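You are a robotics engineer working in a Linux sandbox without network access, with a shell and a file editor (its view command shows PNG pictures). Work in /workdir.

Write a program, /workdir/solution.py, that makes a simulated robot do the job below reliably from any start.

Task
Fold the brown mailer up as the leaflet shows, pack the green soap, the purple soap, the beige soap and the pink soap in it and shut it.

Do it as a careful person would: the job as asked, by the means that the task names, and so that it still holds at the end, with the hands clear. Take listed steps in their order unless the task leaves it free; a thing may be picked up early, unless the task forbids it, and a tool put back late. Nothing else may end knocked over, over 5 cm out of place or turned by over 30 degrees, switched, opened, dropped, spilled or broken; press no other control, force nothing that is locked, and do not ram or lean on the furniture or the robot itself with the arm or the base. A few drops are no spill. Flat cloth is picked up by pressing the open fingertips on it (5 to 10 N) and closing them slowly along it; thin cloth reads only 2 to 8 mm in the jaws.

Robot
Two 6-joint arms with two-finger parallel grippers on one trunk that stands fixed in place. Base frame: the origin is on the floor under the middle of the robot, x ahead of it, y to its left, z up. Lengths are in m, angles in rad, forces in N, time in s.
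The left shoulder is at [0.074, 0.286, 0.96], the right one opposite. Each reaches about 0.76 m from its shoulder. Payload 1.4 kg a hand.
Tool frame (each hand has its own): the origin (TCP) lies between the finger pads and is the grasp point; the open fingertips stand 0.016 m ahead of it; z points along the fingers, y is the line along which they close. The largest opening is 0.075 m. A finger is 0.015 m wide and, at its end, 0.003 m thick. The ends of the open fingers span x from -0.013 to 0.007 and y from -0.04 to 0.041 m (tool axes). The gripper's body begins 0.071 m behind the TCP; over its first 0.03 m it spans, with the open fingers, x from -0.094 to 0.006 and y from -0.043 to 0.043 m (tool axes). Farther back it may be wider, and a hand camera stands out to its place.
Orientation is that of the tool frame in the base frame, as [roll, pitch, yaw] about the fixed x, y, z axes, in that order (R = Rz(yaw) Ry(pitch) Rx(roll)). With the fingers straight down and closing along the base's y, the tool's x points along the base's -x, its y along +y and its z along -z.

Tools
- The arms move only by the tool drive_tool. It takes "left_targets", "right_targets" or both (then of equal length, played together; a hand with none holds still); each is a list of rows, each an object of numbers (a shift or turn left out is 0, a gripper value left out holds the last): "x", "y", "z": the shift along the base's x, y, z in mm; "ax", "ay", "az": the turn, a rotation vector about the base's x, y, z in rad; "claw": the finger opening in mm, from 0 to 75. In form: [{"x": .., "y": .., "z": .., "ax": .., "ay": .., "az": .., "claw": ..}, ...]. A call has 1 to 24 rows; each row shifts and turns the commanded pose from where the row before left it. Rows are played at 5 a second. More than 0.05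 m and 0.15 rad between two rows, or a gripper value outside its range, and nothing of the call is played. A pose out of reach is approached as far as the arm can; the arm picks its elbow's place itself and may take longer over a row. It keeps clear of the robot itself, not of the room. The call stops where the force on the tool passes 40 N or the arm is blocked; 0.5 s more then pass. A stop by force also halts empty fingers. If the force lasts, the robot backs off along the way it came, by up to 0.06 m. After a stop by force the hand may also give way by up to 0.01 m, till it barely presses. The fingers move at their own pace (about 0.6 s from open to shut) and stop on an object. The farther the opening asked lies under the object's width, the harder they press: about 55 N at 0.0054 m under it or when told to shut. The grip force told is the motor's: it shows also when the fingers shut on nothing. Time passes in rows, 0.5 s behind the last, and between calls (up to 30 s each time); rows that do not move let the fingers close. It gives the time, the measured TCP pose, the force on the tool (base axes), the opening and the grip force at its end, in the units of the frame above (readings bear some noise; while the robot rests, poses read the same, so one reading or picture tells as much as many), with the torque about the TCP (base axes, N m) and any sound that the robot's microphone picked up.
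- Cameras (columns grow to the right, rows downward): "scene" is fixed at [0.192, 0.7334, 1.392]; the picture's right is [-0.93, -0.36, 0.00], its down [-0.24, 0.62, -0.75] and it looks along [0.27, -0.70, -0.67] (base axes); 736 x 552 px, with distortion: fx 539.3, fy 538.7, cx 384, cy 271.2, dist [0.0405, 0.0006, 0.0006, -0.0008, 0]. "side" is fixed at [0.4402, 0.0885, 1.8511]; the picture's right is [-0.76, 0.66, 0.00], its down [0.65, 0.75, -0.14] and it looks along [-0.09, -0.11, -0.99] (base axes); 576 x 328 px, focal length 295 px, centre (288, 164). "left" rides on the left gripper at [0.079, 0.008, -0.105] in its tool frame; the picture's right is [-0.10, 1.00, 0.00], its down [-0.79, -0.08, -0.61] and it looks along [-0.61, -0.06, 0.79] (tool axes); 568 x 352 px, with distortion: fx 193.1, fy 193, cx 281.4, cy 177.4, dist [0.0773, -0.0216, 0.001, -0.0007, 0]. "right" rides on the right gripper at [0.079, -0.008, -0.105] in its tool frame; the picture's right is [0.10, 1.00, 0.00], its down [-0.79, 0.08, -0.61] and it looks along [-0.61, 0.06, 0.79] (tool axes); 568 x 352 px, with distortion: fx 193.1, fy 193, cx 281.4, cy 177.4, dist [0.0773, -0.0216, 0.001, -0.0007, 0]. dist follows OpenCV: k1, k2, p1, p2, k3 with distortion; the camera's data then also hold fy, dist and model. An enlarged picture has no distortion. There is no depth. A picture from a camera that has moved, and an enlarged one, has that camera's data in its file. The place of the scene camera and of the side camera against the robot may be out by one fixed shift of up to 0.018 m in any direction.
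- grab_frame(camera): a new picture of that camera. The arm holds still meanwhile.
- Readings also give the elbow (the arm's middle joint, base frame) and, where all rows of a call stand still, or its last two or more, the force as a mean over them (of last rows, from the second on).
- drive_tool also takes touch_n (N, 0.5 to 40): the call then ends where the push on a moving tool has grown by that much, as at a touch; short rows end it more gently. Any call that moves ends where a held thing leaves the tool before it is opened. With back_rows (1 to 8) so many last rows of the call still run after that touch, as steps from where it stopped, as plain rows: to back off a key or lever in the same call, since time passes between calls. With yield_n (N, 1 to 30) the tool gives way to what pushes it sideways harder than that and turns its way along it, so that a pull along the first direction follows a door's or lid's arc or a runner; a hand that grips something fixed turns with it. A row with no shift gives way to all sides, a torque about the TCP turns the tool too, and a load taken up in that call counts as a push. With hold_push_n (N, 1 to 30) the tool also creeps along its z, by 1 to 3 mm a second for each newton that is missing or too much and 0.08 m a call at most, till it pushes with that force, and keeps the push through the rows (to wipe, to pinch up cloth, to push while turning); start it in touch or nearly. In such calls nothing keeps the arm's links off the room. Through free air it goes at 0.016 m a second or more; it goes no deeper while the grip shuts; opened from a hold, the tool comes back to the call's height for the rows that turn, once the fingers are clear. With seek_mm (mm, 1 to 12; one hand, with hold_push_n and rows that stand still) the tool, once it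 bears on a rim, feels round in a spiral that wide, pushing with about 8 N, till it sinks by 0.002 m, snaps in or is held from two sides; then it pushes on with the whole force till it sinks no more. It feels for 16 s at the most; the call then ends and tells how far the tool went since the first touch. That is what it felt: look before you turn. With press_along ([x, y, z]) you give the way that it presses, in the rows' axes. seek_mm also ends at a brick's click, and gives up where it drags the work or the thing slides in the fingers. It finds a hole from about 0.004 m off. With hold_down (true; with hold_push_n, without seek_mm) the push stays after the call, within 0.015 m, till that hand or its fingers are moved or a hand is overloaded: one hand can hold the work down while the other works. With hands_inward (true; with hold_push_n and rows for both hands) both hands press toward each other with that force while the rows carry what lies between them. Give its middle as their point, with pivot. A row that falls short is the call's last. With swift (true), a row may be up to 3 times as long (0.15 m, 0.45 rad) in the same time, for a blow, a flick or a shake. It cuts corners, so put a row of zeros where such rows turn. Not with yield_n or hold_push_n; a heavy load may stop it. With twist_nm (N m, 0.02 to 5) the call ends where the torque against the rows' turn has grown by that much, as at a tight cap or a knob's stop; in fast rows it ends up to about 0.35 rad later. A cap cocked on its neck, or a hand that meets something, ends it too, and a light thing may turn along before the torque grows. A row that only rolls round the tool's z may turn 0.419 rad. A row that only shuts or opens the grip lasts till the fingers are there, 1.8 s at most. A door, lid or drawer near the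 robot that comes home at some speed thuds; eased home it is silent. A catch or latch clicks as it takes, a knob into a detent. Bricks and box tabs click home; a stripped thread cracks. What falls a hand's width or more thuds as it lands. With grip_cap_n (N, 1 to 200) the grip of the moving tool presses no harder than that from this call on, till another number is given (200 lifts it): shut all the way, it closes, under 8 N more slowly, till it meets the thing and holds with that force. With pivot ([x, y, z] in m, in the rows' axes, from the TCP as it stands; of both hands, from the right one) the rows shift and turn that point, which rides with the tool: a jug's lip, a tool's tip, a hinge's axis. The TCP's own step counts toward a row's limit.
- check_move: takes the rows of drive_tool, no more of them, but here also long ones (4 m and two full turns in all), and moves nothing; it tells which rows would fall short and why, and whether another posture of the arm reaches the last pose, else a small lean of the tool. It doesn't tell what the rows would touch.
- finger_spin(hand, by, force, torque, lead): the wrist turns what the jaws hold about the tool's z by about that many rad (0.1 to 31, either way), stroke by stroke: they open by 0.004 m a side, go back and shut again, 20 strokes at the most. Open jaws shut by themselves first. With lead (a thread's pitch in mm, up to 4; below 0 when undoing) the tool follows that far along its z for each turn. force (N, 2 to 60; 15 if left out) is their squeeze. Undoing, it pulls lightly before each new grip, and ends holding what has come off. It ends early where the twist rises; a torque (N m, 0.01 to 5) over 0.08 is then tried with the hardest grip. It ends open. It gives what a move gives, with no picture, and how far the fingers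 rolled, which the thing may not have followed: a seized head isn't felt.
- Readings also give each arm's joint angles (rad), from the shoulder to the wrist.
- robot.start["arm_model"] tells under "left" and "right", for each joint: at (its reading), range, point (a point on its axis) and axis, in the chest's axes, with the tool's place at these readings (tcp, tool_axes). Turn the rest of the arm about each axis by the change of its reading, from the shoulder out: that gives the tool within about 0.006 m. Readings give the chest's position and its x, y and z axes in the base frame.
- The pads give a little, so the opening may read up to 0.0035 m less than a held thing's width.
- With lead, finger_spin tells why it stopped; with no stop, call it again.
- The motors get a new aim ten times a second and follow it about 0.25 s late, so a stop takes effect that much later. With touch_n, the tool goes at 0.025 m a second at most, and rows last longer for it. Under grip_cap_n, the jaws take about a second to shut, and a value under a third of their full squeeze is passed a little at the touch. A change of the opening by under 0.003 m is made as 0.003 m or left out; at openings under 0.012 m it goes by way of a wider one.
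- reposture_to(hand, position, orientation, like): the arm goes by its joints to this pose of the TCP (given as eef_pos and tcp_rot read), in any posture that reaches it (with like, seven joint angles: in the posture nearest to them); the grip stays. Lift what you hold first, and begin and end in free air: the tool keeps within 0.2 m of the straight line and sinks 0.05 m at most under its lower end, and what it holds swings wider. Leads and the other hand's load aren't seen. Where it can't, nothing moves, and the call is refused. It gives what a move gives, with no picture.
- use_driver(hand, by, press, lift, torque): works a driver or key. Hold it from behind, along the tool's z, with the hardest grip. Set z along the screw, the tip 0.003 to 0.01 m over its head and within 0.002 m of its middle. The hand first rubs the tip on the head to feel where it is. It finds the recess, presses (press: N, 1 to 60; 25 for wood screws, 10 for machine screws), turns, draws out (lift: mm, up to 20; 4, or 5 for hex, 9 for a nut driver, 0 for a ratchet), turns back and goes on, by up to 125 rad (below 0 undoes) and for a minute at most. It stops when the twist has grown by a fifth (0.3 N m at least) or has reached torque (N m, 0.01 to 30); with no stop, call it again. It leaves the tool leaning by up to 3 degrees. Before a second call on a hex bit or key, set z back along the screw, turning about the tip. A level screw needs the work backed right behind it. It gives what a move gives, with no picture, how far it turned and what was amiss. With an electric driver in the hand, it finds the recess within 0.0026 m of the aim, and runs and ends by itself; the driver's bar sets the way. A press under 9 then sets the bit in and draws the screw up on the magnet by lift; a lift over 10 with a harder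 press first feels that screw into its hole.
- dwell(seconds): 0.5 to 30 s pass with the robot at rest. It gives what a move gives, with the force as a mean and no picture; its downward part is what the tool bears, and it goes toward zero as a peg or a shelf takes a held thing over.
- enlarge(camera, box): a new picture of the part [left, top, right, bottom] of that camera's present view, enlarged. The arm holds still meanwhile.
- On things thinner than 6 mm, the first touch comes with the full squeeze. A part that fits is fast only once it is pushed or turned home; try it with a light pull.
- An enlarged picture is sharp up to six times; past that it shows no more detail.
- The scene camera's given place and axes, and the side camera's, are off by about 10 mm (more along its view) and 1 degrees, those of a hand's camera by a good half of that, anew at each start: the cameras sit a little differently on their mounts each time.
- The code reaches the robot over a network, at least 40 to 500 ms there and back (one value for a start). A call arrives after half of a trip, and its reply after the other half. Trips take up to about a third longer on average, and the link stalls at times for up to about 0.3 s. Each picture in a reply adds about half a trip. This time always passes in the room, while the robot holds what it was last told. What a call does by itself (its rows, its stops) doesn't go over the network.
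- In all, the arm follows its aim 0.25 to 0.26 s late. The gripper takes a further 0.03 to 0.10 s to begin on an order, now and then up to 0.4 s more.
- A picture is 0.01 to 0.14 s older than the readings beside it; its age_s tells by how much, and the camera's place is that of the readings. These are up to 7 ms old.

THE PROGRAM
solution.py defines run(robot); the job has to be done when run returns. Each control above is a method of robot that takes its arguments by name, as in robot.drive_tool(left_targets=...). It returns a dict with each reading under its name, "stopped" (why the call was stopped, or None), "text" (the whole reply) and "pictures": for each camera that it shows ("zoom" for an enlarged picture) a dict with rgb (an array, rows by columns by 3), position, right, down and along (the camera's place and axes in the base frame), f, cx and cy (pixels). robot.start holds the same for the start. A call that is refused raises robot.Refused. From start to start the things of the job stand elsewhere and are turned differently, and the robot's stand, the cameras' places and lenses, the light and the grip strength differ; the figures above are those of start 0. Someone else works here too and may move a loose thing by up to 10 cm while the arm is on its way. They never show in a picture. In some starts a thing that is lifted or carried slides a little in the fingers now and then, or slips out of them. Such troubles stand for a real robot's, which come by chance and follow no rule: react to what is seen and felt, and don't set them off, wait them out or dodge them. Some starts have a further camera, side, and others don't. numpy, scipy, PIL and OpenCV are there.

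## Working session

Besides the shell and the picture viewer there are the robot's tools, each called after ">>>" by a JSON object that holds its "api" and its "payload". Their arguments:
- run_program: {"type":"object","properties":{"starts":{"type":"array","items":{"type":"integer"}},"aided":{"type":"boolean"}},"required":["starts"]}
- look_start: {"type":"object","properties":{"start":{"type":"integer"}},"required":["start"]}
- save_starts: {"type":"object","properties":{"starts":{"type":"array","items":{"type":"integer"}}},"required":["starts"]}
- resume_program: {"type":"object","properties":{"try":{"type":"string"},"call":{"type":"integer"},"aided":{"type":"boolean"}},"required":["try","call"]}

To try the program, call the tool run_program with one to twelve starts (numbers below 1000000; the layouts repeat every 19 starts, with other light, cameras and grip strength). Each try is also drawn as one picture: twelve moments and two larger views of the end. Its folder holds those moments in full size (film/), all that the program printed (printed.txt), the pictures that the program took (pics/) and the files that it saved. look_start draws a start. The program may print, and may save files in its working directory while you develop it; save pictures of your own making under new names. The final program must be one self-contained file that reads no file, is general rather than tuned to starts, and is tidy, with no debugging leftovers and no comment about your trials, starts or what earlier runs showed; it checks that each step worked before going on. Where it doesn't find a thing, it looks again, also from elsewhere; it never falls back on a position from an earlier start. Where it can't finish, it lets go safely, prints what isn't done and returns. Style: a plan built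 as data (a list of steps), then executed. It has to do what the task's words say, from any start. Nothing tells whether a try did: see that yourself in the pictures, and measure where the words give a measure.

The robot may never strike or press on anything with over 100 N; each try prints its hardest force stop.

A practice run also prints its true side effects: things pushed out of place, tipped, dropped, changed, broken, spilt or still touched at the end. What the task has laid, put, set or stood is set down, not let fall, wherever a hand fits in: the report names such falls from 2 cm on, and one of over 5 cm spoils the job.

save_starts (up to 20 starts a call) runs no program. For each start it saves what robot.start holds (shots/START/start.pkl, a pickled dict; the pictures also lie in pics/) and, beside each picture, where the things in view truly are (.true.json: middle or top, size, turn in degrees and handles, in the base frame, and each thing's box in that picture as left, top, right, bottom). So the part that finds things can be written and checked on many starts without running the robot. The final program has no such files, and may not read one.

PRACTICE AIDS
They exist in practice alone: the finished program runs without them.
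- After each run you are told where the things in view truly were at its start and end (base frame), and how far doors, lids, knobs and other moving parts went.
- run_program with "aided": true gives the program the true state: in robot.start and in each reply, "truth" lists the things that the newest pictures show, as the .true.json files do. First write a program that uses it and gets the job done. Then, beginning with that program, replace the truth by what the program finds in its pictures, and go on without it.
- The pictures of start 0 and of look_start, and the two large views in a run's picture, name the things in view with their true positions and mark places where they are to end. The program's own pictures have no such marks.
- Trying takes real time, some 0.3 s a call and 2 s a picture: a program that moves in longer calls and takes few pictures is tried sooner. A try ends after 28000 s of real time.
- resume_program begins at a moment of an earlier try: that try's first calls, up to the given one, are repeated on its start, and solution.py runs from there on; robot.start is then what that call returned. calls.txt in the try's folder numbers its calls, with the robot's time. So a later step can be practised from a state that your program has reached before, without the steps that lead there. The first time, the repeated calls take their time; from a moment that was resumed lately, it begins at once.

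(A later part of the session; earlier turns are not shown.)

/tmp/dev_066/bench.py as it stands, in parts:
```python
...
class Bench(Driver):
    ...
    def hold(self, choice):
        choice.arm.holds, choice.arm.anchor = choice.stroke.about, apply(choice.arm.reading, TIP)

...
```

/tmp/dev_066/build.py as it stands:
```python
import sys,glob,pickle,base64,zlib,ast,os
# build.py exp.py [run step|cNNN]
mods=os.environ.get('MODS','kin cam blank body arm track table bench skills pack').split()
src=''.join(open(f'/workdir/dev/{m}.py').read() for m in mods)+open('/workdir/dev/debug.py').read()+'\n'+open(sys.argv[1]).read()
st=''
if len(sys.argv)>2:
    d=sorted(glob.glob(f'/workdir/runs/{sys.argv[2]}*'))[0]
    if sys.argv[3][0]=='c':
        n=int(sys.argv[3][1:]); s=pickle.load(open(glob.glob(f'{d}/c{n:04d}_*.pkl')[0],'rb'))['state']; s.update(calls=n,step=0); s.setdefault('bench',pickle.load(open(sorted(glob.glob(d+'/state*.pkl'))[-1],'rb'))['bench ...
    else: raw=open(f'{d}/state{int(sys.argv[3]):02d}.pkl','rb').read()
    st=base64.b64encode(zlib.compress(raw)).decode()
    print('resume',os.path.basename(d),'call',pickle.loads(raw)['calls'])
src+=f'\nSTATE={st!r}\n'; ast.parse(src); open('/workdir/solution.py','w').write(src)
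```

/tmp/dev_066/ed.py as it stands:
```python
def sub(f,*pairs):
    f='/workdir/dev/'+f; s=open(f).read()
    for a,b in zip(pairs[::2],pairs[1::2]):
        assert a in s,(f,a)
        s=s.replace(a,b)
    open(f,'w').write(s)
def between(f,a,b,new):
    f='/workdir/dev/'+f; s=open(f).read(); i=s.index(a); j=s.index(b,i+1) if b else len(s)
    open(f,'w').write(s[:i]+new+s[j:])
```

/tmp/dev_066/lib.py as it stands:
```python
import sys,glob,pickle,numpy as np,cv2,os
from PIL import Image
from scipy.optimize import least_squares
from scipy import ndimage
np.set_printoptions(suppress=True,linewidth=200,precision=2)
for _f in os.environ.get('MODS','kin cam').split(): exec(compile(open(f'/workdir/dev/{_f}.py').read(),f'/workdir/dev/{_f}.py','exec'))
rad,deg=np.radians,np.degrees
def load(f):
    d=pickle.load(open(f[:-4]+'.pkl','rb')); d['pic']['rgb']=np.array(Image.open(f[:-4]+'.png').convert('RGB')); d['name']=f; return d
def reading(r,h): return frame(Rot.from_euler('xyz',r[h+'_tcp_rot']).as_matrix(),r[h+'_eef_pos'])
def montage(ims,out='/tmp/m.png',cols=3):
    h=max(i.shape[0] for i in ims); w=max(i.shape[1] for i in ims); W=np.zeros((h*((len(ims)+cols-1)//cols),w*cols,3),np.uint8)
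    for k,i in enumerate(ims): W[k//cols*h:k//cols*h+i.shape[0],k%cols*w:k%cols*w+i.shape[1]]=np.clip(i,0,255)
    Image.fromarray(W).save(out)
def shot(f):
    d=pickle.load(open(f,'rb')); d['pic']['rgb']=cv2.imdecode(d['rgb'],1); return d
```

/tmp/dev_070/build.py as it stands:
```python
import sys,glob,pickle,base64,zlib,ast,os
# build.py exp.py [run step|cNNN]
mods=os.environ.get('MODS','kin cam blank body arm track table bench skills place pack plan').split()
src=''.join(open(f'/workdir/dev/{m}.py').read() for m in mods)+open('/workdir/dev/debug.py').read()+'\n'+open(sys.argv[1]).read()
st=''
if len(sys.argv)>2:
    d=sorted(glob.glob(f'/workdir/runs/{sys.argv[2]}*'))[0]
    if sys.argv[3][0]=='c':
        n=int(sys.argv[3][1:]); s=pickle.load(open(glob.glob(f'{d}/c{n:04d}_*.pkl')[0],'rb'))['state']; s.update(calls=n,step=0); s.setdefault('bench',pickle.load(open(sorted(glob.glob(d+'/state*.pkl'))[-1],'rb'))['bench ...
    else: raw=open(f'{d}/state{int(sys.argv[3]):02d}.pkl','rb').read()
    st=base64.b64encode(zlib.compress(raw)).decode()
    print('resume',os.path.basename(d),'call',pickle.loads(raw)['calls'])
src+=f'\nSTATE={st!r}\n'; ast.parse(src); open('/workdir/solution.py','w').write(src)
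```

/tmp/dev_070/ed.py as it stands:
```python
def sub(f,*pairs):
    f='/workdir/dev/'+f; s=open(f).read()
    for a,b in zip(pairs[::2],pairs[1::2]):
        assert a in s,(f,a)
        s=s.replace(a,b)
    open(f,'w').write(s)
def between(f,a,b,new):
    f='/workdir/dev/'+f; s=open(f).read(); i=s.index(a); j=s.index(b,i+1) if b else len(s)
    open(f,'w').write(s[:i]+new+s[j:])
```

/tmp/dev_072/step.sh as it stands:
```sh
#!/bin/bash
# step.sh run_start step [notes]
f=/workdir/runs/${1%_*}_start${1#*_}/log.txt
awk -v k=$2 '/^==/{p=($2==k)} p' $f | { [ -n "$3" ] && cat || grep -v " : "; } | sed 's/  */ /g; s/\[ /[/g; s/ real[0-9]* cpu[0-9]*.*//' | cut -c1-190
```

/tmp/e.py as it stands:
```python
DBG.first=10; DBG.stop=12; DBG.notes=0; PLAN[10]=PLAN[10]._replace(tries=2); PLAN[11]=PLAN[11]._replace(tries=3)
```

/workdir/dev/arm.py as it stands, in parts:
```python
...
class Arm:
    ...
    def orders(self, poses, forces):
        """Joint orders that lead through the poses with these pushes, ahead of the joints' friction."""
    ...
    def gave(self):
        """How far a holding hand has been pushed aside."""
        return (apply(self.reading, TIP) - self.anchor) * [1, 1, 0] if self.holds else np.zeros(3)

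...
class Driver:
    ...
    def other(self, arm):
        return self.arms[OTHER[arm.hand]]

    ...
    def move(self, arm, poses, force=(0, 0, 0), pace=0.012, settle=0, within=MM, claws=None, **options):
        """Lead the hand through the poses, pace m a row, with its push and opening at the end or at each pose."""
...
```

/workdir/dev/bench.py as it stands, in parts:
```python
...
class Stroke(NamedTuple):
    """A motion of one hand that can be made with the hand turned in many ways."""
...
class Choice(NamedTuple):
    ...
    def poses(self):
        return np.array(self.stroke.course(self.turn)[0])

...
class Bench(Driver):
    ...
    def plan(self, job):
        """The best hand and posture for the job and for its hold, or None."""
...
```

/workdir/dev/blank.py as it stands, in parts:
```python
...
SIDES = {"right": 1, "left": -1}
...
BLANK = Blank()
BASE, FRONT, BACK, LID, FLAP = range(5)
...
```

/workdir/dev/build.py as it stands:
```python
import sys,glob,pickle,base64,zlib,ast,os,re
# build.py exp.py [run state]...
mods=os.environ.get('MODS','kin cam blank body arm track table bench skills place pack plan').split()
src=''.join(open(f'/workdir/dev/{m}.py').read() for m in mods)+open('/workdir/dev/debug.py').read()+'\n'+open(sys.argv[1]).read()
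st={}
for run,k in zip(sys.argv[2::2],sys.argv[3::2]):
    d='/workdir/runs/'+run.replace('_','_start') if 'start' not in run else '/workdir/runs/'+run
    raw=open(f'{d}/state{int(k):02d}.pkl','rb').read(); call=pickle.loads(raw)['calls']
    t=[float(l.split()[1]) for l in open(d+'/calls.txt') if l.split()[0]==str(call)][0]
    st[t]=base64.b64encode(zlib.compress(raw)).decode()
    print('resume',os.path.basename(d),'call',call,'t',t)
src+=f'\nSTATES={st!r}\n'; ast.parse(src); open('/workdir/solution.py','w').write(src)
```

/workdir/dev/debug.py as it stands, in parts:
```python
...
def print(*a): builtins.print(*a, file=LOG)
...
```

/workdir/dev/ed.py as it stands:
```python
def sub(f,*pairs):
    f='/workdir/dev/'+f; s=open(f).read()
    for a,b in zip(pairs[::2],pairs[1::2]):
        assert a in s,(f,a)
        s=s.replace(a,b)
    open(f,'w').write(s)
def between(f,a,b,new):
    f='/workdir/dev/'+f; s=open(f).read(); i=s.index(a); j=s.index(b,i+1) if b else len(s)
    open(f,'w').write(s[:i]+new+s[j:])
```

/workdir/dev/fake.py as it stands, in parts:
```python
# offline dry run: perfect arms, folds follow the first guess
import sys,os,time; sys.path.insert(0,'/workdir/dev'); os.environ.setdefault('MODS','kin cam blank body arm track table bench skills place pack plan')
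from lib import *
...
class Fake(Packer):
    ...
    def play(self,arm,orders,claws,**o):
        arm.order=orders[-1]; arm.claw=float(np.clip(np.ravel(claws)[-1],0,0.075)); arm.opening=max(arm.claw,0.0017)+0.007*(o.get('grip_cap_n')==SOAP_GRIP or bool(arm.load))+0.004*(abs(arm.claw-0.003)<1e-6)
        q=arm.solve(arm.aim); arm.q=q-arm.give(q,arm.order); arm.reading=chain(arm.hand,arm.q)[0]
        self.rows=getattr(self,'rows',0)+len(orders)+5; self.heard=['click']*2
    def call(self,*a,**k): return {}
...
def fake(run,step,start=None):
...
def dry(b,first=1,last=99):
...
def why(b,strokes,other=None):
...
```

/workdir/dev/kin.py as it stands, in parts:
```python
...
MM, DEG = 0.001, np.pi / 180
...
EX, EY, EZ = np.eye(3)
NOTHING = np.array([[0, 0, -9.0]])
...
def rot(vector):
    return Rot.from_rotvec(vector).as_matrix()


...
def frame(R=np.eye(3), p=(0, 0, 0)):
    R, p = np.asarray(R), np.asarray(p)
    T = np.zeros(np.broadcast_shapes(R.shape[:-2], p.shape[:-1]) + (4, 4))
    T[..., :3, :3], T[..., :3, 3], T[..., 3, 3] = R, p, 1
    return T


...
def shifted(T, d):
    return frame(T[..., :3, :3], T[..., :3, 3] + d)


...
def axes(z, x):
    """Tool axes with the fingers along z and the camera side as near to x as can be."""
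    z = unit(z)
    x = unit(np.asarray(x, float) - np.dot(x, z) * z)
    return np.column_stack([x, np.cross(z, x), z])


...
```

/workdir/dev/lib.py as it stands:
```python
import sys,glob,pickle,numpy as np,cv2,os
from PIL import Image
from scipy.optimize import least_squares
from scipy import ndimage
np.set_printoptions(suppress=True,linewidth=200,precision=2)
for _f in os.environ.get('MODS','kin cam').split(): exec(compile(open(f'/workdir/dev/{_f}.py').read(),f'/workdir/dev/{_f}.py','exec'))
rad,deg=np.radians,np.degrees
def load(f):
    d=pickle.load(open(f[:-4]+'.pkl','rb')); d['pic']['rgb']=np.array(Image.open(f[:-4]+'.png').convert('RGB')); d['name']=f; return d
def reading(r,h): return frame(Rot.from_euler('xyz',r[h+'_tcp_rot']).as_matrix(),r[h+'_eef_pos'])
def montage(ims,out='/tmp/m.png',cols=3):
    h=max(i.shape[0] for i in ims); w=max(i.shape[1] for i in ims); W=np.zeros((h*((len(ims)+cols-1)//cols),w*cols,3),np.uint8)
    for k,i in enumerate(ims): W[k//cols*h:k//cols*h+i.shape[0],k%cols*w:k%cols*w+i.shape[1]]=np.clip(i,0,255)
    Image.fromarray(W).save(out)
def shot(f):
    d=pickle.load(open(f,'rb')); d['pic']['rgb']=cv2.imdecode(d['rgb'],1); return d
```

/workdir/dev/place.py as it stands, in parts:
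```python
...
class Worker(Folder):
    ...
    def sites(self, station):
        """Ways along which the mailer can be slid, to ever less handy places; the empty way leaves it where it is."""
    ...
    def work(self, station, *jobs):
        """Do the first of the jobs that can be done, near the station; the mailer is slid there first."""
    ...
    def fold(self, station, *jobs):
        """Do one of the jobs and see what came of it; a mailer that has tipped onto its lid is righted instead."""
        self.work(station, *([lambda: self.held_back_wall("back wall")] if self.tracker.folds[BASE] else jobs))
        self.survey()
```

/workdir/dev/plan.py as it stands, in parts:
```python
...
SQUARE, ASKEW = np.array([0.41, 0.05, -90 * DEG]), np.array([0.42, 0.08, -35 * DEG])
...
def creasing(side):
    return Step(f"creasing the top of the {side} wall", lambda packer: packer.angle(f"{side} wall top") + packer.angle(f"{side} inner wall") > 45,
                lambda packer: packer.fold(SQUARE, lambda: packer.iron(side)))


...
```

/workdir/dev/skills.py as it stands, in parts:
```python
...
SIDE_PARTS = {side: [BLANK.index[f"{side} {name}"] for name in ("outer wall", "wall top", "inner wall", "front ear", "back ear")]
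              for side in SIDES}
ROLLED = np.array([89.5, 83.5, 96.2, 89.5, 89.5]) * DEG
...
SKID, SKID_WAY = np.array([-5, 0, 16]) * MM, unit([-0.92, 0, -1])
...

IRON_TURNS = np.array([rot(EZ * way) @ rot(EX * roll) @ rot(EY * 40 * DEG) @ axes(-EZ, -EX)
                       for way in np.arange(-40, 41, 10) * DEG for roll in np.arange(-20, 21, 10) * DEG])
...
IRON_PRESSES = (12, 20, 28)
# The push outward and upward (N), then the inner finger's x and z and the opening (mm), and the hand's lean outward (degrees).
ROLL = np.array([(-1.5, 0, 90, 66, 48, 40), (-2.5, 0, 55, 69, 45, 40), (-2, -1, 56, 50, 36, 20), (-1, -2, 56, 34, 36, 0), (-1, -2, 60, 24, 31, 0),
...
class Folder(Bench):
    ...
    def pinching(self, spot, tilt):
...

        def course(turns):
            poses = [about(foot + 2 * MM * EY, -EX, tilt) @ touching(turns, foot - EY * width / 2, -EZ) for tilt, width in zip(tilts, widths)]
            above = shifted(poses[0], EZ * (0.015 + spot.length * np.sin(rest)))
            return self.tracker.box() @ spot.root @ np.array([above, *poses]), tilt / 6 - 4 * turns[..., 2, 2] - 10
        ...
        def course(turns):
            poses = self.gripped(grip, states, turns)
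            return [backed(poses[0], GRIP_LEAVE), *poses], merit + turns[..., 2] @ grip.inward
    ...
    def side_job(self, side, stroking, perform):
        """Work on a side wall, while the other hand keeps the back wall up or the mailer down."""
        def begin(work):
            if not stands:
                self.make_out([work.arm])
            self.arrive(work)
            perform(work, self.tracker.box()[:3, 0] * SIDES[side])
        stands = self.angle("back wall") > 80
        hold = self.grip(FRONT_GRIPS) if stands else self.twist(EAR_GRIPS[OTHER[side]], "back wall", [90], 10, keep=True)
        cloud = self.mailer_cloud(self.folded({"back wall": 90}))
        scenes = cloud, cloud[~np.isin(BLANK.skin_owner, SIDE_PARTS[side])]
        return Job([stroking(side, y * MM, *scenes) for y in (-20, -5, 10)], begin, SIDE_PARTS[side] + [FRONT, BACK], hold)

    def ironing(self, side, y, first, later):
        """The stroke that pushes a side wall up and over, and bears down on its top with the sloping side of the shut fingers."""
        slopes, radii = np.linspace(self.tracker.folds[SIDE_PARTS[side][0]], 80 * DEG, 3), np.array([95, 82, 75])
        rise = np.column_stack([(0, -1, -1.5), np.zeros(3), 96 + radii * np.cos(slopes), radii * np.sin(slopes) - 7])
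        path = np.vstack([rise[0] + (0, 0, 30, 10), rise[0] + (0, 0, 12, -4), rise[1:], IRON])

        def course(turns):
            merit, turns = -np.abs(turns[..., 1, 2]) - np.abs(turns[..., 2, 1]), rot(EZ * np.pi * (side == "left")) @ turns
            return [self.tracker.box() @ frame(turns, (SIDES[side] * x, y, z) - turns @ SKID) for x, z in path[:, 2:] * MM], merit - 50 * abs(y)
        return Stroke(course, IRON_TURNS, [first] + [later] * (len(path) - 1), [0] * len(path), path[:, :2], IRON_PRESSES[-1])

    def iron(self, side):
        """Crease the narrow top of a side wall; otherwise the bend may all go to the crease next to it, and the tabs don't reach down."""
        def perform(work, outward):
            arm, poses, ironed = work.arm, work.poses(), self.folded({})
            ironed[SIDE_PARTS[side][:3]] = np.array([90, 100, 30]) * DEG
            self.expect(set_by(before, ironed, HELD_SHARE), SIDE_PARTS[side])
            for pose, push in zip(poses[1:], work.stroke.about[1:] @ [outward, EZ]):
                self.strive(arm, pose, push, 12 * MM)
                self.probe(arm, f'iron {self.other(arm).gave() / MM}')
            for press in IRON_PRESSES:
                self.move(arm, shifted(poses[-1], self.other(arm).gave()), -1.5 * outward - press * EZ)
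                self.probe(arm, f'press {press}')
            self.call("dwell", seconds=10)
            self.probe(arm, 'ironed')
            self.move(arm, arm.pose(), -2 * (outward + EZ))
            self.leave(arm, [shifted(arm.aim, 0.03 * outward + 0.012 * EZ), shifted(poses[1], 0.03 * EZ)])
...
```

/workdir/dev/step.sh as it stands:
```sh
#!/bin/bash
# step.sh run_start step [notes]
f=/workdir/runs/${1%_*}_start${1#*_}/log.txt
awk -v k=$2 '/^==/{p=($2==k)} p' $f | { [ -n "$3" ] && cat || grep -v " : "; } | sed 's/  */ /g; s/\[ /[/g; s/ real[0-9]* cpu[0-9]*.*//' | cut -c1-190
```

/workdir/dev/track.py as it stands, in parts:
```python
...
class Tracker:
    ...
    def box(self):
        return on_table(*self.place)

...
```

>>> {"api": "resume_program", "payload": {"try": "072_start13", "call": 533, "aided": true}}

```text
start 13: the program ran to its end; ended at 1149 s after 109 calls; force stops 0; side effects: none; picture: runs/079_start13/film.png
truly, at the start (base frame, m): brown mailer middle [0.482, 0.269, 0.741], turned -96.0 degrees; green soap middle [0.527, -0.05, 0.754], turned -55.0 degrees; brown mailer inside top [0.486, 0.268, 0.742], turned -96.0 degrees; purple soap middle [0.577, -0.11, 0.754], turned -52.0 degrees; beige soap middle [0.583, -0.004, 0.754], turned -49.0 degrees; pink soap middle [0.633, -0.064, 0.754], turned -46.0 degrees; brown mailer right front ear middle [0.39, 0.169, 0.741], turned to -0.0 degrees (shut 90.0, open 0.0); brown mailer front wall middle [0.401, 0.278, 0.741], turned to 0.0 degrees (shut 90.0, open 0.0); brown mailer right outer wall middle [0.47, 0.156, 0.741], turned to -0.0 degrees (shut 90.0, open 0.0); brown mailer right wall top middle [0.467, 0.127, 0.741], turned to 0.0 degrees (shut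 90.0, open 0.0); brown mailer right inner wall middle [0.463, 0.098, 0.741], turned to 0.0 degrees (shut 90.0, open 0.0); brown mailer left front ear middle [0.414, 0.386, 0.741], turned to -0.0 degrees (shut 90.0, open 0.0); brown mailer right back ear middle [0.551, 0.151, 0.741], turned to 0.0 degrees (shut 90.0, open 0.0); brown mailer back wall middle [0.564, 0.259, 0.741], turned to -0.0 degrees (shut 90.0, open 0.0); brown mailer left outer wall middle [0.495, 0.381, 0.741], turned to -0.0 degrees (shut 90.0, open 0.0); brown mailer left wall top middle [0.498, 0.41, 0.741], turned to 0.0 degrees (shut 90.0, open 0.0)
truly, at the end (base frame, m): brown mailer middle [0.449, 0.196, 0.741], turned -113.0 degrees; green soap middle [0.527, -0.05, 0.754], turned -55.0 degrees; brown mailer inside top [0.453, 0.194, 0.742], turned -113.0 degrees; purple soap middle [0.577, -0.11, 0.754], turned -52.0 degrees; beige soap middle [0.583, -0.004, 0.754], turned -49.0 degrees; pink soap middle [0.633, -0.064, 0.754], turned -46.0 degrees; brown mailer right lid wing middle [0.534, 0.055, 0.819], turned to -1.2 degrees (shut 90.0, open 0.0); brown mailer tuck flap middle [0.621, 0.123, 0.873], turned to -0.0 degrees (shut 90.0, open 0.0); brown mailer left front ear middle [0.45, 0.293, 0.77], turned to 76.6 degrees (shut 90.0, open 0.0); brown mailer lid middle [0.571, 0.144, 0.818], turned to 0.2 degrees (shut 90.0, open 0.0); brown mailer right back ear middle [0.467, 0.093, 0.776], turned to 82.0 degrees (shut 90.0, open 0.0); brown mailer right inner wall middle [0.395, 0.067, 0.807], turned to 1.4 degrees (shut 90.0, open 0.0); brown mailer right wall top middle [0.402, 0.083, 0.784], turned to 1.3 degrees (shut 90.0, open 0.0); brown mailer left back ear middle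 [0.536, 0.255, 0.776], turned to 80.1 degrees (shut 90.0, open 0.0); brown mailer left outer wall middle [0.494, 0.3, 0.742], turned to 0.6 degrees (shut 90.0, open 0.0); brown mailer left wall top middle [0.505, 0.327, 0.742], turned to 0.0 degrees (shut 90.0, open 0.0)
truly, parts that move: brown mailer right front ear turns from 90 (shut) to 0 (open) degrees: -0 at the start, -0 to 91.2 on the way, 78.1 at the end; brown mailer front wall turns from 90 (shut) to 0 (open) degrees: 0 at the start, 0 to 78.1 on the way, 78.1 at the end; brown mailer right outer wall turns from 90 (shut) to 0 (open) degrees: -0 at the start, -0 to 90.7 on the way, 50.3 at the end; brown mailer right wall top turns from 90 (shut) to 0 (open) degrees: 0 at the start, 0 to 7.4 on the way, 1.3 at the end; brown mailer right inner wall turns from 90 (shut) to 0 (open) degrees: 0 at the start, 0 to 5.8 on the way, 1.4 at the end; brown mailer left front ear turns from 90 (shut) to 0 (open) degrees: -0 at the start, -0 to 76.9 on the way, 76.6 at the end; brown mailer right back ear turns from 90 (shut) to 0 (open) degrees: 0 at the start, 0 to 94.4 on the way, 82 at the end; brown mailer back wall turns from 90 (shut) to 0 (open) degrees: -0 at the start, -0 to 90.1 on the way, 45.3 at the end
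FAIL t1148 real366  10ii
```

```bash
cd /workdir && dev/step.sh 079_13 10 ; dev/step.sh 079_13 11
```

```text
== 10 s0 c533 t0
 c533 ironing at[437 154 -103] r s-1.3 z[-7 -1 -7] x[-6 -6 6] | hold l s1.3 z[1 1 -10] x[-1 -10 -1]
 c536 look l 0.95 d2.4 fw=78(78) bw=38(38) rbe=83 rfe=72 row=44 lbe=82(80) lfe=76(77) M(445,156,0,-103,0)
 c547 . twisted tip[-89.5 36.3 27.8] w1.6 g55 F[-1 1 -10] bw=90(89) lbe=82(71) M(465,145,1,-93,1)
 c550 survey 0.95 d37.2
 c553 look r 0.85 d3.6
 c557 . iron [-1. 0.5 0. ] tip[171.3 -20. 57.5] w0.0 g42 F[-1 1 -1] bw=52 rfe=72(78) row=52(42) rwtT=58(1) riw=13(1)
 c559 . iron [-1.1 0.6 0. ] tip[128.5 -25. 70.7] w0.0 g43 F[-1 1 0] rfe=72(82) row=52(64)
 c561 . iron [-1.1 0.6 0. ] tip[104. -24.8 69.7] w0.0 g43 F[-2 1 -1] rbe=83(89) rfe=72(87) row=52(80)
 c563 . iron [-1.2 0.7 0. ] tip[82.2 -25.5 72.5] w0.0 g42 F[-3 1 -1] rfe=72(90) row=52(90) rwtT=58(4) lbe=82(76) M(458,151,1,-97,1)
 c565 . iron [-1.2 1. 0. ] tip[76.3 -27.3 60.9] w0.0 g42 F[-3 1 -2] lbe=82(83) M(450,159,1,-104,1)
 c567 . iron [-0.9 2.3 0. ] tip[73.3 -29. 55. ] w0.0 g42 F[-3 -1 -1] M(449,163,1,-105,1)
 c569 . iron [0.7 9.2 0. ] tip[64.5 -26. 51.4] w0.0 g42 F[-7 2 -8] rbe=83(94) lbe=82(86) M(452,172,0,-105,0)
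 c571 . press 12 tip[73. -33.5 1.5] w0.0 g42 F[-2 0 -6] rbe=83(88) rfe=72(84) row=52(69) rwtT=58(2)
 c573 . press 20 tip[71.9 -35. 1.1] w0.0 g42 F[2 0 -9]
 c575 . press 28 tip[73. -36. -0.8] w0.0 g42 F[4 -2 -16]
 c577 . ironed tip[73.4 -36.1 -0.8] w0.0 g42 F[4 -2 -15]
 c587 survey 0.95 d39.9 bw=45 rbe=83(82) row=49 rwtT=7(1) riw=-3(1) lbe=83(80) M(449,171,0,-104,0)
== 10 s1 c587 t1052
 c587 ironing at[440 168 -104] r s-1.9 z[-7 -1 -7] x[-6 -6 6] | hold l s1.4 z[1 2 -10] x[-1 -10 -2]
 c590 look l 0.95 d2.5
 c602 . twisted tip[-87.3 28.2 31.1] w1.6 g55 F[0 14 -24] bw=90(90) M(453,170,1,-103,0)
 c605 survey 0.98 d6.9 rwtT=5
 c608 look r 0.92 d5.9 rwtT=4(1) M(456,169,0,-102,0)
 c612 . iron [2.9 -0.9 0. ] tip[166.4 -18.8 64.1] w0.0 g40 F[-1 1 -1] bw=52(90) row=52(49) rwtT=58(1) riw=13(1)
 c614 . iron [3.1 -1. 0. ] tip[127. -19.2 71.8] w0.0 g40 F[-1 0 -2] row=52(65)
 c616 . iron [3.2 -1. 0. ] tip[105.8 -21.7 69.7] w0.0 g40 F[-1 0 -2] rbe=83(89) rfe=73(87) row=52(79)
 c618 . iron [3.4 -0.9 0. ] tip[81.7 -17.6 76.2] w0.0 g40 F[-2 0 -2] rfe=73(90) row=52(90) rwtT=58(7) riw=13(6) lbe=83(83)
 c620 . iron [3.5 -0.5 0. ] tip[77.9 -22.9 60.1] w0.0 g40 F[-4 1 -2] lbe=83(90) M(447,181,0,-111,0)
 c622 . iron [4.1 0.2 0. ] tip[74.3 -25.3 53.9] w0.0 g40 F[-3 -1 -1] rwtT=58(3) riw=13(1) lbe=83(94) M(444,187,1,-114,0)
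 c624 . iron [7.4 7.1 0. ] tip[65.6 -21.5 51.6] w0.0 g40 F[-7 1 -8] rwg=1(-3) M(449,195,0,-114,0)
 c626 . press 12 tip[78.9 -25.6 1.3] w0.0 g40 F[-2 0 -7] rfe=73(83) row=52(66)
 c628 . press 20 tip[79. -26.4 1.2] w0.0 g40 F[4 -2 -8]
 c630 . press 28 tip[79.2 -27.5 -0.5] w0.0 g39 F[4 -1 -17]
 c632 . ironed tip[79.2 -27.8 -0.7] w0.0 g40 F[4 -1 -17]
 c642 survey 0.94 d32.2 bw=46 rbe=84(82) rfe=66 row=49 rwtT=2(1) riw=4(1) lbe=78(80)
== 10 s2 c642 end
```

```bash
cd /workdir && cat > /tmp/edit1.py <<'EOF'
import sys; sys.path.insert(0,'/workdir/dev')
from ed import *
between('skills.py', "IRON_TURNS =", "# The push outward and upward (N), then the inner", '''IRON_TURNS = np.array([rot(EZ * way) @ rot(EX * roll) @ rot(EY * 44 * DEG) @ axes(-EZ, -EX)
                       for way in np.arange(-48, 49, 8) * DEG for roll in np.arange(-32, 33, 8) * DEG])

# The push outward and upward (N), then the x and z of the fingers' lower edge (mm).
IRON = np.array([(-1.5, 0, 86, 82), (-1.5, -0.5, 65, 76), (-1.5, -1.5, 52, 66), (-2, -4, 50, 52)])
IRON_PRESSES = np.array([(-3, -12), (-2, -20), (-1.5, -28)])
''')
between('skills.py', "        slopes, radii = np.linspace", "        def course(turns):", '''        slopes = np.linspace(self.tracker.folds[SIDE_PARTS[side][0]], 80 * DEG, 3)
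        rise = np.column_stack([(0, -0.5, -1), np.zeros(3), 96 + 92 * np.cos(slopes), 92 * np.sin(slopes) - 7])
        path = np.vstack([rise[0] + (0, 0, 30, 10), rise[0] + (0, 0, 12, -4), rise[1:], IRON])

''')
sub('skills.py', "path[:, :2], IRON_PRESSES[-1])", "path[:, :2], -IRON_PRESSES[-1, 1])",
"merit - 50 * abs(y)", "merit + 40 * y",
'''            for press in IRON_PRESSES:
                self.move(arm, shifted(poses[-1], self.other(arm).gave()), -1.5 * outward - press * EZ)
''', '''            for press in IRON_PRESSES @ [outward, EZ]:
                self.move(arm, shifted(poses[-1], self.other(arm).gave()), press)
''', "for y in (-20, -5, 10)], begin", "for y in (-20, -5, 10, 22)], begin")
EOF
python3 /tmp/edit1.py; cat > /tmp/t.py <<'EOF'
import sys; sys.path.insert(0,'/workdir/dev')
from fake import *
for r,k,s in (('072',14,13),('074',14,1)):
  b=fake(r,k,s)
  j=b.iron('right')
  why(b,j.strokes)
  for st in j.strokes:
    w=b.plan(j._replace(strokes=[st]))
    print(w and (w.work.score, np.round(w.work.turn[:,2]*10),np.round(w.work.turn[:,0]*10)))
EOF
time python3 /tmp/t.py
```

```text
[0. 0.] n117 | l reach26 +trunk19 clear57 best4.7 both14 [5.  3.8 5.  5.  5.  5.  4.8 3.6] | r reach19 +trunk19 clear57 best4.7 both0 [4.7 3.  5.  5.  3.4 1.3 0.5 0.5]
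[0. 0.] n117 | l reach24 +trunk21 clear52 best4.1 both17 [5.  4.3 5.  5.  5.  5.  4.6 3.3] | r reach17 +trunk17 clear52 best4.1 both0 [5.  3.8 3.3 0.  0.  0.  0.  0. ]
[0. 0.] n117 | l reach23 +trunk23 clear43 best3.8 both16 [5.  3.4 5.  5.  5.  5.  4.9 3.2] | r reach15 +trunk15 clear43 best3.8 both0 [5.  4.3 4.1 0.7 0.  0.  0.  0. ]
[0. 0.] n117 | l reach21 +trunk21 clear34 best3.6 both16 [5.  3.8 5.  5.  4.5 4.2 4.1 3.6] | r reach15 +trunk15 clear34 best3.6 both0 [4.7 3.  5.  5.  1.6 0.  0.  0. ]
None
None
None
None
[0. 0.] n117 | l reach25 +trunk7 clear53 best4.7 both6 [5.  3.5 5.  5.  5.  5.  4.6 2.8] | r reach23 +trunk23 clear53 best4.7 both0 [5.  3.1 4.1 4.4 3.5 1.6 0.5 0.7]
[0. 0.] n117 | l reach24 +trunk12 clear54 best4.4 both11 [5.  4.8 5.  5.  5.  5.  4.3 3.3] | r reach23 +trunk23 clear54 best4.4 both1 [5.  3.1 4.  4.3 3.7 1.8 1.  1.1]
[0. 0.] n117 | l reach23 +trunk17 clear42 best3.7 both15 [5.  3.9 5.  5.  5.  5.  4.5 3. ] | r reach21 +trunk21 clear42 best3.7 both0 [4.2 2.2 3.2 3.8 2.7 0.6 0.  0. ]
[0. 0.] n117 | l reach21 +trunk18 clear37 best3.5 both15 [5.  4.3 5.  5.  5.  4.7 4.5 3.4] | r reach21 +trunk21 clear37 best3.5 both0 [3.9 1.8 3.2 4.  0.9 0.  0.  0. ]
None
(np.float64(-0.7481320868651102), array([-8.,  1., -6.]), array([-5., -6.,  6.]))
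None
None
real	0m3.006s
user	0m3.008s
sys	0m0.124s
```

```bash
cd /workdir && cat > /tmp/t.py <<'EOF'
import sys; sys.path.insert(0,'/workdir/dev')
from fake import *
side=sys.argv[1]
b=fake('074',14,1); b.fixed=NOTHING; b.tray=None
if side=='left':
    f=b.tracker.folds; f[SIDE_PARTS['right']]=ROLLED; f[BACK]=f[FRONT]=90*DEG
yaws=range(-135,-29,15)
print(side,list(yaws))
for x in (0.38,0.45):
  for y in (0.03,0.1,0.17):
    o=f'{x} {y}: '
    for yaw in yaws:
        b.tracker.place[:]=x,y,yaw*DEG
        j=b.iron(side); t=''
        for st in j.strokes:
            w=b.plan(j._replace(strokes=[st])); t+='.' if not w else str(int(np.clip(w.work.score+2,0,9))) if w.work.arm.hand==side else 'x'
        o+=t+'  '
    print(o,flush=True)
EOF
(python3 /tmp/t.py right > /tmp/r.txt &  python3 /tmp/t.py left > /tmp/l.txt; wait); cat /tmp/r.txt /tmp/l.txt
```

```text
right [-135, -120, -105, -90, -75, -60, -45, -30]
0.38 0.03: ....  ....  12..  3333  3344  3344  2334  ....  
0.38 0.1: ....  ....  .1..  2332  ....  ....  2334  ....  
0.38 0.17: ....  ....  ....  22..  ....  ....  2323  ....  
0.45 0.03: ....  ....  ....  3333  3344  2334  ..2.  ....  
0.45 0.1: ....  ....  21..  3332  3334  2334  ....  ....  
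0.45 0.17: ....  ....  .1..  2332  3333  2333  0...  ....  
left [-135, -120, -105, -90, -75, -60, -45, -30]
0.38 0.03: ..34  3344  3344  3333  22.2  ....  ....  ....  
0.38 0.1: ....  2344  3344  3344  3333  11..  ....  ....  
0.38 0.17: ....  2344  3344  3344  3333  22..  ....  ....  
0.45 0.03: .122  2334  3344  3333  2332  .1..  ....  ....  
0.45 0.1: .112  2334  3344  3344  3333  22..  ....  ....  
0.45 0.17: ..1.  1233  2344  3344  3333  3332  ....  ....  
```

```bash
cd /workdir && cat > /tmp/edit1.py <<'EOF'
import sys; sys.path.insert(0,'/workdir/dev')
from ed import *
sub('skills.py', "for way in np.arange(-48, 49, 8) * DEG for roll in np.arange(-32, 33, 8) * DEG", "for way in np.arange(-40, 41, 8) * DEG for roll in np.arange(-24, 25, 8) * DEG",
"for y in (-20, -5, 10, 22)], begin", "for y in (-8, 7, 22)], begin")
sub('plan.py', "packer.fold(SQUARE, lambda: packer.iron(side))", "packer.fold(SQUARE + (0, 0, SIDES[side] * 8 * DEG), lambda: packer.iron(side))")
EOF
python3 /tmp/edit1.py; cat > /tmp/t.py <<'EOF'
import sys; sys.path.insert(0,'/workdir/dev')
from fake import *
for r,k,s,e in (('072',14,13,12),('074',14,1,14),('074',17,0,14),('074',14,10,14)):
  b=fake(r,k,s)
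  dry(b,10,e)
EOF
time python3 /tmp/t.py;  python3 dev/build.py /tmp/e.py 072_13 14 074_0 17 074_1 14 074_10 14
```

```text
10c(44,15,-83)s 11s ok
10c(40,6,-87)s 11s 12S 13S ok
10c(40,5,-81)s 11s 12S 13S ok
10 !{'again', "the hands can't get at it"} FAILED creasing the top of the right wall [  42.6   15.5 -101.3]
resume 072_start13 call 533 t 956.8
resume 074_start0 call 631 t 1046.3
resume 074_start1 call 553 t 982.9
resume 074_start10 call 505 t 895.4
real	0m25.600s
user	0m24.852s
sys	0m0.904s
```

>>> {"api": "resume_program", "payload": {"try": "072_start13", "call": 533, "aided": true}}

```text
start 13: the program ran to its end; ended at 1171 s after 132 calls; force stops 0; side effects: none; picture: runs/080_start13/film.png
truly, at the start (base frame, m): brown mailer middle [0.482, 0.269, 0.741], turned -96.0 degrees; green soap middle [0.527, -0.05, 0.754], turned -55.0 degrees; brown mailer inside top [0.486, 0.268, 0.742], turned -96.0 degrees; purple soap middle [0.577, -0.11, 0.754], turned -52.0 degrees; beige soap middle [0.583, -0.004, 0.754], turned -49.0 degrees; pink soap middle [0.633, -0.064, 0.754], turned -46.0 degrees; brown mailer right front ear middle [0.39, 0.169, 0.741], turned to -0.0 degrees (shut 90.0, open 0.0); brown mailer front wall middle [0.401, 0.278, 0.741], turned to 0.0 degrees (shut 90.0, open 0.0); brown mailer right outer wall middle [0.47, 0.156, 0.741], turned to -0.0 degrees (shut 90.0, open 0.0); brown mailer right wall top middle [0.467, 0.127, 0.741], turned to 0.0 degrees (shut 90.0, open 0.0); brown mailer right inner wall middle [0.463, 0.098, 0.741], turned to 0.0 degrees (shut 90.0, open 0.0); brown mailer left front ear middle [0.414, 0.386, 0.741], turned to -0.0 degrees (shut 90.0, open 0.0); brown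 mailer right back ear middle [0.551, 0.151, 0.741], turned to 0.0 degrees (shut 90.0, open 0.0); brown mailer back wall middle [0.564, 0.259, 0.741], turned to -0.0 degrees (shut 90.0, open 0.0); brown mailer left outer wall middle [0.495, 0.381, 0.741], turned to -0.0 degrees (shut 90.0, open 0.0); brown mailer left wall top middle [0.498, 0.41, 0.741], turned to 0.0 degrees (shut 90.0, open 0.0)
truly, at the end (base frame, m): brown mailer middle [0.455, 0.155, 0.741], turned -86.0 degrees; green soap middle [0.527, -0.05, 0.754], turned -55.0 degrees; brown mailer inside top [0.459, 0.155, 0.742], turned -86.0 degrees; purple soap middle [0.577, -0.11, 0.754], turned -52.0 degrees; beige soap middle [0.583, -0.004, 0.754], turned -49.0 degrees; pink soap middle [0.633, -0.064, 0.754], turned -46.0 degrees; brown mailer tuck flap middle [0.51, 0.159, 0.926], turned to -0.0 degrees (shut 90.0, open 0.0); brown mailer right lid wing middle [0.518, 0.062, 0.85], turned to 0.1 degrees (shut 90.0, open 0.0); brown mailer left lid wing middle [0.503, 0.255, 0.85], turned to 0.1 degrees (shut 90.0, open 0.0); brown mailer lid middle [0.51, 0.159, 0.849], turned to -0.3 degrees (shut 90.0, open 0.0); brown mailer right wall top middle [0.462, 0.07, 0.794], turned to 88.3 degrees (shut 90.0, open 0.0); brown mailer left front ear middle [0.415, 0.242, 0.767], turned to 76.7 degrees (shut 90.0, open 0.0); brown mailer right inner wall middle [0.461, 0.074, 0.768], turned to 90.9 degrees (shut 90.0, open 0.0); brown mailer right front ear middle [0.429, 0.068, 0.767], turned to 89.5 degrees (shut 90.0, open 0.0); brown mailer right outer wall middle [0.462, 0.067, 0.768], turned to 89.5 degrees (shut 90.0, open 0.0); brown mailer left inner wall middle [0.442, 0.325, 0.742],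 turned to -0.0 degrees (shut 90.0, open 0.0)
truly, parts that move: brown mailer right front ear turns from 90 (shut) to 0 (open) degrees: -0 at the start, -0 to 98.7 on the way, 89.5 at the end; brown mailer front wall turns from 90 (shut) to 0 (open) degrees: 0 at the start, 0 to 87.7 on the way, 87.7 at the end; brown mailer right outer wall turns from 90 (shut) to 0 (open) degrees: -0 at the start, -0 to 90.5 on the way, 89.5 at the end; brown mailer right wall top turns from 90 (shut) to 0 (open) degrees: 0 at the start, 0 to 99.9 on the way, 88.3 at the end; brown mailer right inner wall turns from 90 (shut) to 0 (open) degrees: 0 at the start, 0 to 98.1 on the way, 90.9 at the end; brown mailer left front ear turns from 90 (shut) to 0 (open) degrees: -0 at the start, -0 to 76.9 on the way, 76.7 at the end; brown mailer right back ear turns from 90 (shut) to 0 (open) degrees: 0 at the start, 0 to 90.1 on the way, 89.5 at the end; brown mailer back wall turns from 90 (shut) to 0 (open) degrees: -0 at the start, -0 to 90.7 on the way, 90.7 at the end
OK t1170 real376  10ci 11r
```

```bash
cd /workdir && dev/step.sh 080_13 10 ; dev/step.sh 080_13 11
```

```text
== 10 s0 c533 t0
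 c533 carry at[437 154 -103] r s3.0 z[-2 2 -10] x[10 0 -2] 
 c536 look r 0.87 d1.3 fw=78(78) bw=38 rbe=83(82) rfe=72(78) row=44(43) lbe=83(80) lfe=76(77) M(445,156,0,-103,0)
 c547 . carried miss[3.2 0.4 1.5] tip[71.3 -37.1 29.4] w2.0 g55 F[1 -2 2] M(450,152,0,-84,0)
 c554 survey 0.93 d5.0 bw=35 M(447,153,0,-83,0)
 c554 ironing at[439 151 -83] r s1.0 z[-7 1 -7] x[-7 -3 7] | hold l s1.5 z[1 0 -10] x[-1 -10 -1]
 c557 look l 0.89 d1.2
 c569 . twisted tip[-86.6 33.6 32.1] w1.6 g55 F[-3 -16 4] bw=90(90) lbe=82(84) M(452,155,0,-85,0)
 c571 survey 0.94 d3.0
 c573 look r 0.93 d3.9
 c577 . iron [-0.8 -0.4 0. ] tip[169.7 -5.8 59.4] w0.0 g42 F[-1 1 -1] bw=52(90) row=52(42) rwtT=58(1) riw=13(1)
 c579 . iron [-0.9 -0.4 0. ] tip[133.8 -10.8 76.6] w0.0 g42 F[0 1 0] rfe=71(82) row=52(62)
 c581 . iron [-1. -0.4 0. ] tip[106.4 -10.3 88.5] w0.0 g42 F[-1 2 0] rfe=71(87) row=52(79)
 c583 . iron [-1.1 -0.3 0. ] tip[81.7 -10.7 87.7] w0.0 g43 F[-3 2 -2] rfe=71(90) row=52(90) rwtT=58(8) riw=13(7)
 c585 . iron [-1.2 -0.2 0. ] tip[64.1 -11.6 76.7] w0.0 g43 F[-4 1 -2] rbe=84(90) rwtT=58(31) riw=13(13)
 c587 . iron [-1.3 -0.1 0. ] tip[48.9 -10.4 67. ] w0.0 g42 F[-4 2 -3] rfe=71(96) rwtT=58(63)
 c589 . iron [-1.2 0.1 0. ] tip[39.2 -16.4 57.4] w0.0 g42 F[0 -1 -3] rwtT=58(68) riw=13(24)
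 c591 . press [-0.3 3. -12. ] tip[38.2 -18.1 55.1] w0.0 g42 F[0 0 -12] rwtT=58(72)
 c593 . press [-0.2 2. -20. ] tip[38.8 -17.6 54.4] w0.0 g42 F[0 1 -20] rfe=71(99) rwtT=58(74) riw=13(20)
 !! c594 stopped: stopped in row 3 (right hand): the arm was blocked; the commanded pose is now the measured one
 [('l', array([464.1, 241.4, 777.1]), [-0.9, -0.7, 0.0]), ('r', array([437.3, 109.7, 806.4]), [-1.3, -1.5, 2.9])]
 c599 . press [-0.1 1.5 -28. ] tip[49.8 -27.5 46.4] w0.0 g42 F[3 0 -22] rfe=71(88) row=52(85) rwtT=58(78) riw=13(26)
 c601 . ironed tip[51. -29.2 44.8] w0.0 g42 F[3 0 -22] fw=79(85) rwtT=58(94) riw=13(11)
 c611 survey 0.92 d4.1 fw=87 bw=44 rbe=83(82) rwtT=56(54) lbe=82(80) M(449,153,0,-85,0)
== 11 s1 c611 t1084
 c611 rolling at[440 151 -85] r s2.6 z[-5 6 -6] x[-4 -8 -5] | hold l s1.6 z[1 1 -10] x[-1 -10 -1]
 c614 look l 0.87 d0.8
 c625 . twisted tip[-87.8 30.4 31.3] w1.6 g55 F[-1 6 -17] bw=90(90) M(453,154,0,-85,0)
 c627 survey 0.96 d3.0
 c629 look r 0.87 d0.8 rfe=74 row=51(50)
 c632 . roll [0.5 -0.3 0. ] tip[149.8 12.7 48.9] w49.9 g0 F[-5 6 -5] bw=52 rbe=83(87) rfe=73(84) riw=56(12) lbe=82(82)
 c634 . roll [0.6 -0.3 0. ] tip[102.8 7.5 60.1] w46.8 g0 F[-5 5 -6] rfe=73(86) row=52(69) rwtT=56(58)
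 c636 . roll [0.7 -0.2 0. ] tip[73.8 8. 59.3] w44.1 g0 F[-7 5 -6] rbe=83(90) rfe=73(90) row=52(90) rwtT=56(55)
 c638 . roll [1.1 0.6 0. ] tip[70.4 10. 48.9] w36.3 g0 F[-2 2 -4] rwtT=56(79) riw=56(16)
 c640 . roll [1.2 0.6 0. ] tip[68.2 10.4 37.4] w36.3 g1 F[2 -2 -1] rwtT=56(98) riw=56(24)
 c642 . roll [1.3 0.8 0. ] tip[75. 9.1 26.6] w31.6 g0 F[-1 3 -5] riw=56(48)
 c644 . roll [1.3 0.8 0. ] tip[75.5 6.8 11.4] w24.6 g1 F[1 3 -7] riw=56(62)
 !! c645 stopped: stopped in row 5 (right hand): the held thing left the tool; the commanded pose is now the measured one
 [('l', array([467.7, 240.6, 777.4]), [-0.2, 0.6, 0.4]), ('r', array([457.1, 69.9, 757.3]), [-0.2, -0.2, -0.2])]
 !! c647 heard: click, click
 c651 . squeezed tip[83.4 7.7 20. ] w7.0 g54 F[2 -3 6] rwtT=56(87) riw=56(93)
 c654 . eased tip[88.4 7.5 19.2] w16.4 g2 F[4 -2 3]
 c656 . dragged tip[88.2 5.3 7.8] w16.4 g3 F[3 3 -8]
 c665 survey 0.98 d1.9 bw=91 rbe=89 rfe=90(90) row=90(90) rwtT=84(88) riw=96(91)
```

```bash
cd /workdir && cat > /tmp/edit1.py <<'EOF'
import sys; sys.path.insert(0,'/workdir/dev')
from ed import *
sub('skills.py', "self.move(arm, shifted(poses[-1], self.other(arm).gave()), press)", "self.play(arm, arm.orders([shifted(poses[-1], self.other(arm).gave())], [press]), 0)",
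'self.call("dwell", seconds=10)', 'self.call("dwell", seconds=15)')
EOF
python3 /tmp/edit1.py; cat > /tmp/t.py <<'EOF'
import sys; sys.path.insert(0,'/workdir/dev')
from fake import *
b=fake('074',14,10)
print(dict(zip(BLANK.names,np.round(b.tracker.folds/DEG).tolist())))
print([ (np.round(p[-1]*[100,100,1/DEG]).astype(int).tolist() if len(p) else 0) for p in b.sites(SQUARE+(0,0,8*DEG))])
b.tracker.place[:]=0.42,0.12,-82*DEG
j=b.iron('right'); why(b,j.strokes); why(b,j.hold.strokes)
EOF
time python3 /tmp/t.py
```

```text
{'base': 0.0, 'front wall': 79.0, 'back wall': 45.0, 'lid': -1.0, 'tuck flap': -1.0, 'right back ear': 86.0, 'right front ear': 84.0, 'right outer wall': 36.0, 'right wall top': 0.0, 'right inner wall': -1.0, 'right wing': 0.0, 'left back ear': 90.0, 'left front ear': 81.0, 'left outer wall': 45.0, 'left wall top': 0.0, 'left inner wall': 0.0, 'left wing': 0.0}
[[41, 10, -81], 0, [39, 8, -101], [37, 10, -81], [41, 10, -61], [43, 12, -101], [45, 12, -81], [39, 12, -101], [41, 14, -81], [47, 12, -101], [45, 12, -61], [39, 8, -121], [37, 14, -81], [41, 14, -61], [45, 10, -121], [41, 12, -121], [49, 12, -81], [45, 16, -81], [49, 10, -61], [39, 16, -101], [43, 10, -41], [45, 14, -121], [47, 16, -101], [51, 10, -101], [47, 8, -41], [45, 16, -61], [41, 18, -81], [39, 12, -41], [41, 16, -121], [49, 14, -61], [43, 14, -41], [49, 16, -81], [49, 12, -121], [41, 8, -141], [47, 12, -41], [37, 18, -81], [41, 18, -61], [51, 14, -101], [39, 4, -141], [43, 12, -141]]
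[0. 0.] n77 | l reach0 +trunk0 clear1 best1.0 both0 | r reach20 +trunk20 clear1 best1.0 both0 [2.1 0.4 3.9 4.6 2.7 1.8 1.5 1.2]
[0. 0.] n77 | l reach0 +trunk0 clear0 best0.7 both0 | r reach18 +trunk18 clear0 best0.7 both0 [1.8 0.2 3.4 4.3 2.5 1.  0.5 0.2]
[0. 0.] n77 | l reach0 +trunk0 clear0 best0.5 both0 | r reach15 +trunk15 clear0 best0.5 both0 [1.2 0.  2.9 2.8 0.  0.  0.  0. ]
[0. 0.] n46 | l reach12 +trunk12 clear4 best1.8 both4 [5.  2.5 2.5 1.8] | r reach0 +trunk0 clear4 best1.8 both0
[0. 0.] n46 | l reach12 +trunk12 clear5 best2.5 both5 [5.  2.5 2.5 2.5] | r reach0 +trunk0 clear5 best2.5 both0
[0. 0.] n46 | l reach12 +trunk12 clear4 best2.2 both4 [5.  2.8 2.8 2.2] | r reach0 +trunk0 clear4 best2.2 both0
real	0m2.507s
user	0m2.454s
sys	0m0.216s
```

```bash
cd /workdir && cat > /tmp/edit1.py <<'EOF'
import sys; sys.path.insert(0,'/workdir/dev')
from ed import *
between('skills.py', "IRON_TURNS =", "IRON_PRESSES =", '''IRON_TURNS = np.array([rot(EZ * way) @ rot(EX * roll) @ axes(-EZ, -EX) for way in np.arange(-40, 41, 8) * DEG for roll in np.arange(-24, 25, 8) * DEG])

# The push outward and upward (N), then the x and z of the fingers' lower edge (mm), and the hand's lean outward (degrees).
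IRON = np.array([(-1.5, 0, 86, 82, 44), (-1.5, -0.5, 65, 76, 44), (-1.5, -1.5, 54, 66, 44), (-1.5, -4, 54, 52, 44)])
''')
between('skills.py', "        rise = np.column_stack", "        return Stroke(course, IRON_TURNS", '''        rise = np.column_stack([(0, -0.5, -1), np.zeros(3), 96 + 92 * np.cos(slopes), 92 * np.sin(slopes) - 6, (25, 35, 44)])
        path = np.vstack([rise[0] + (0, 0, 32, 12, 0), rise[0] + (0, 0, 16, 0, 0), rise[1:], IRON])

        def course(turns):
            merit, turns = 40 * y - np.abs(turns[..., 1, 2]) - np.abs(turns[..., 0, 1]), rot(EZ * np.pi * (side == "left")) @ turns
            leant = [turns @ rot(EY * lean * DEG) for lean in path[:, 4]]
            return [self.tracker.box() @ frame(R, (SIDES[side] * x, y, z) - R @ SKID) for R, (x, z) in zip(leant, path[:, 2:4] * MM)], merit
''')
EOF
python3 /tmp/edit1.py; cat >> /tmp/t.py <<'EOF'
print((IRON_TURNS[38]@rot(EY*44*DEG)))
for r,k,s,e in (('074',14,10,14),):
  b=fake(r,k,s)
  dry(b,10,e)
EOF
time python3 /tmp/t.py
```

```text
{'base': 0.0, 'front wall': 79.0, 'back wall': 45.0, 'lid': -1.0, 'tuck flap': -1.0, 'right back ear': 86.0, 'right front ear': 84.0, 'right outer wall': 36.0, 'right wall top': 0.0, 'right inner wall': -1.0, 'right wing': 0.0, 'left back ear': 90.0, 'left front ear': 81.0, 'left outer wall': 45.0, 'left wall top': 0.0, 'left inner wall': 0.0, 'left wing': 0.0}
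[[41, 10, -81], 0, [39, 8, -101], [37, 10, -81], [41, 10, -61], [43, 12, -101], [45, 12, -81], [39, 12, -101], [41, 14, -81], [47, 12, -101], [45, 12, -61], [39, 8, -121], [37, 14, -81], [41, 14, -61], [45, 10, -121], [41, 12, -121], [49, 12, -81], [45, 16, -81], [49, 10, -61], [39, 16, -101], [43, 10, -41], [45, 14, -121], [47, 16, -101], [51, 10, -101], [47, 8, -41], [45, 16, -61], [41, 18, -81], [39, 12, -41], [41, 16, -121], [49, 14, -61], [43, 14, -41], [49, 16, -81], [49, 12, -121], [41, 8, -141], [47, 12, -41], [37, 18, -81], [41, 18, -61], [51, 14, -101], [39, 4, -141], [43, 12, -141]]
[0. 0.] n77 | l reach1 +trunk1 clear41 best3.4 both1 [5.  5.  5.  5.  5.  4.5 2.6 1.2] | r reach20 +trunk20 clear41 best3.4 both5 [5.  5.  5.  5.  3.9 2.7 2.3 1.6]
[0. 0.] n77 | l reach1 +trunk1 clear32 best3.2 both0 [5.  5.  5.  5.  5.  4.  2.2 0.8] | r reach18 +trunk18 clear32 best3.2 both1 [5.  4.4 5.  4.6 3.4 2.  1.3 1. ]
[0. 0.] n77 | l reach1 +trunk1 clear26 best3.0 both1 [5.  4.8 5.  5.  5.  4.2 2.4 1.5] | r reach14 +trunk14 clear26 best3.0 both0 [5.  3.7 4.5 4.2 2.8 1.1 0.6 0.5]
[0. 0.] n46 | l reach12 +trunk12 clear4 best1.8 both4 [5.  2.5 2.5 1.8] | r reach0 +trunk0 clear4 best1.8 both0
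[0. 0.] n46 | l reach12 +trunk12 clear5 best2.5 both5 [5.  2.5 2.5 2.5] | r reach0 +trunk0 clear5 best2.5 both0
[0. 0.] n46 | l reach12 +trunk12 clear4 best2.2 both4 [5.  2.8 2.8 2.2] | r reach0 +trunk0 clear4 best2.2 both0
[[-0.7  0.  -0.7]
 [ 0.   1.   0. ]
 [ 0.7  0.  -0.7]]
10c(41,10,-81)s 11s 12S 13S ok
real	0m10.994s
user	0m10.690s
sys	0m0.484s
```

```bash
cd /workdir && cat dev/dryall.sh; echo "DBG.stop=99; DBG.notes=1" > /tmp/e.py; python3 dev/build.py /tmp/e.py; (nohup dev/dryall.sh 1 2 3 5 6 8 9 10 11 12 15 16 17 18 0 4 7 13 14 > /tmp/dry.txt 2>&1 &)
```

```text
#!/bin/bash
cd /workdir; export OMP_NUM_THREADS=1 OPENBLAS_NUM_THREADS=1; rm -f /tmp/dry_*.txt
echo "$@" | tr ' ' '\n' | xargs -P2 -I{} sh -c 'timeout 900 python3 dev/dry.py {} > /tmp/dry_{}.txt 2>&1'
for s in "$@"; do cat /tmp/dry_$s.txt; done
```

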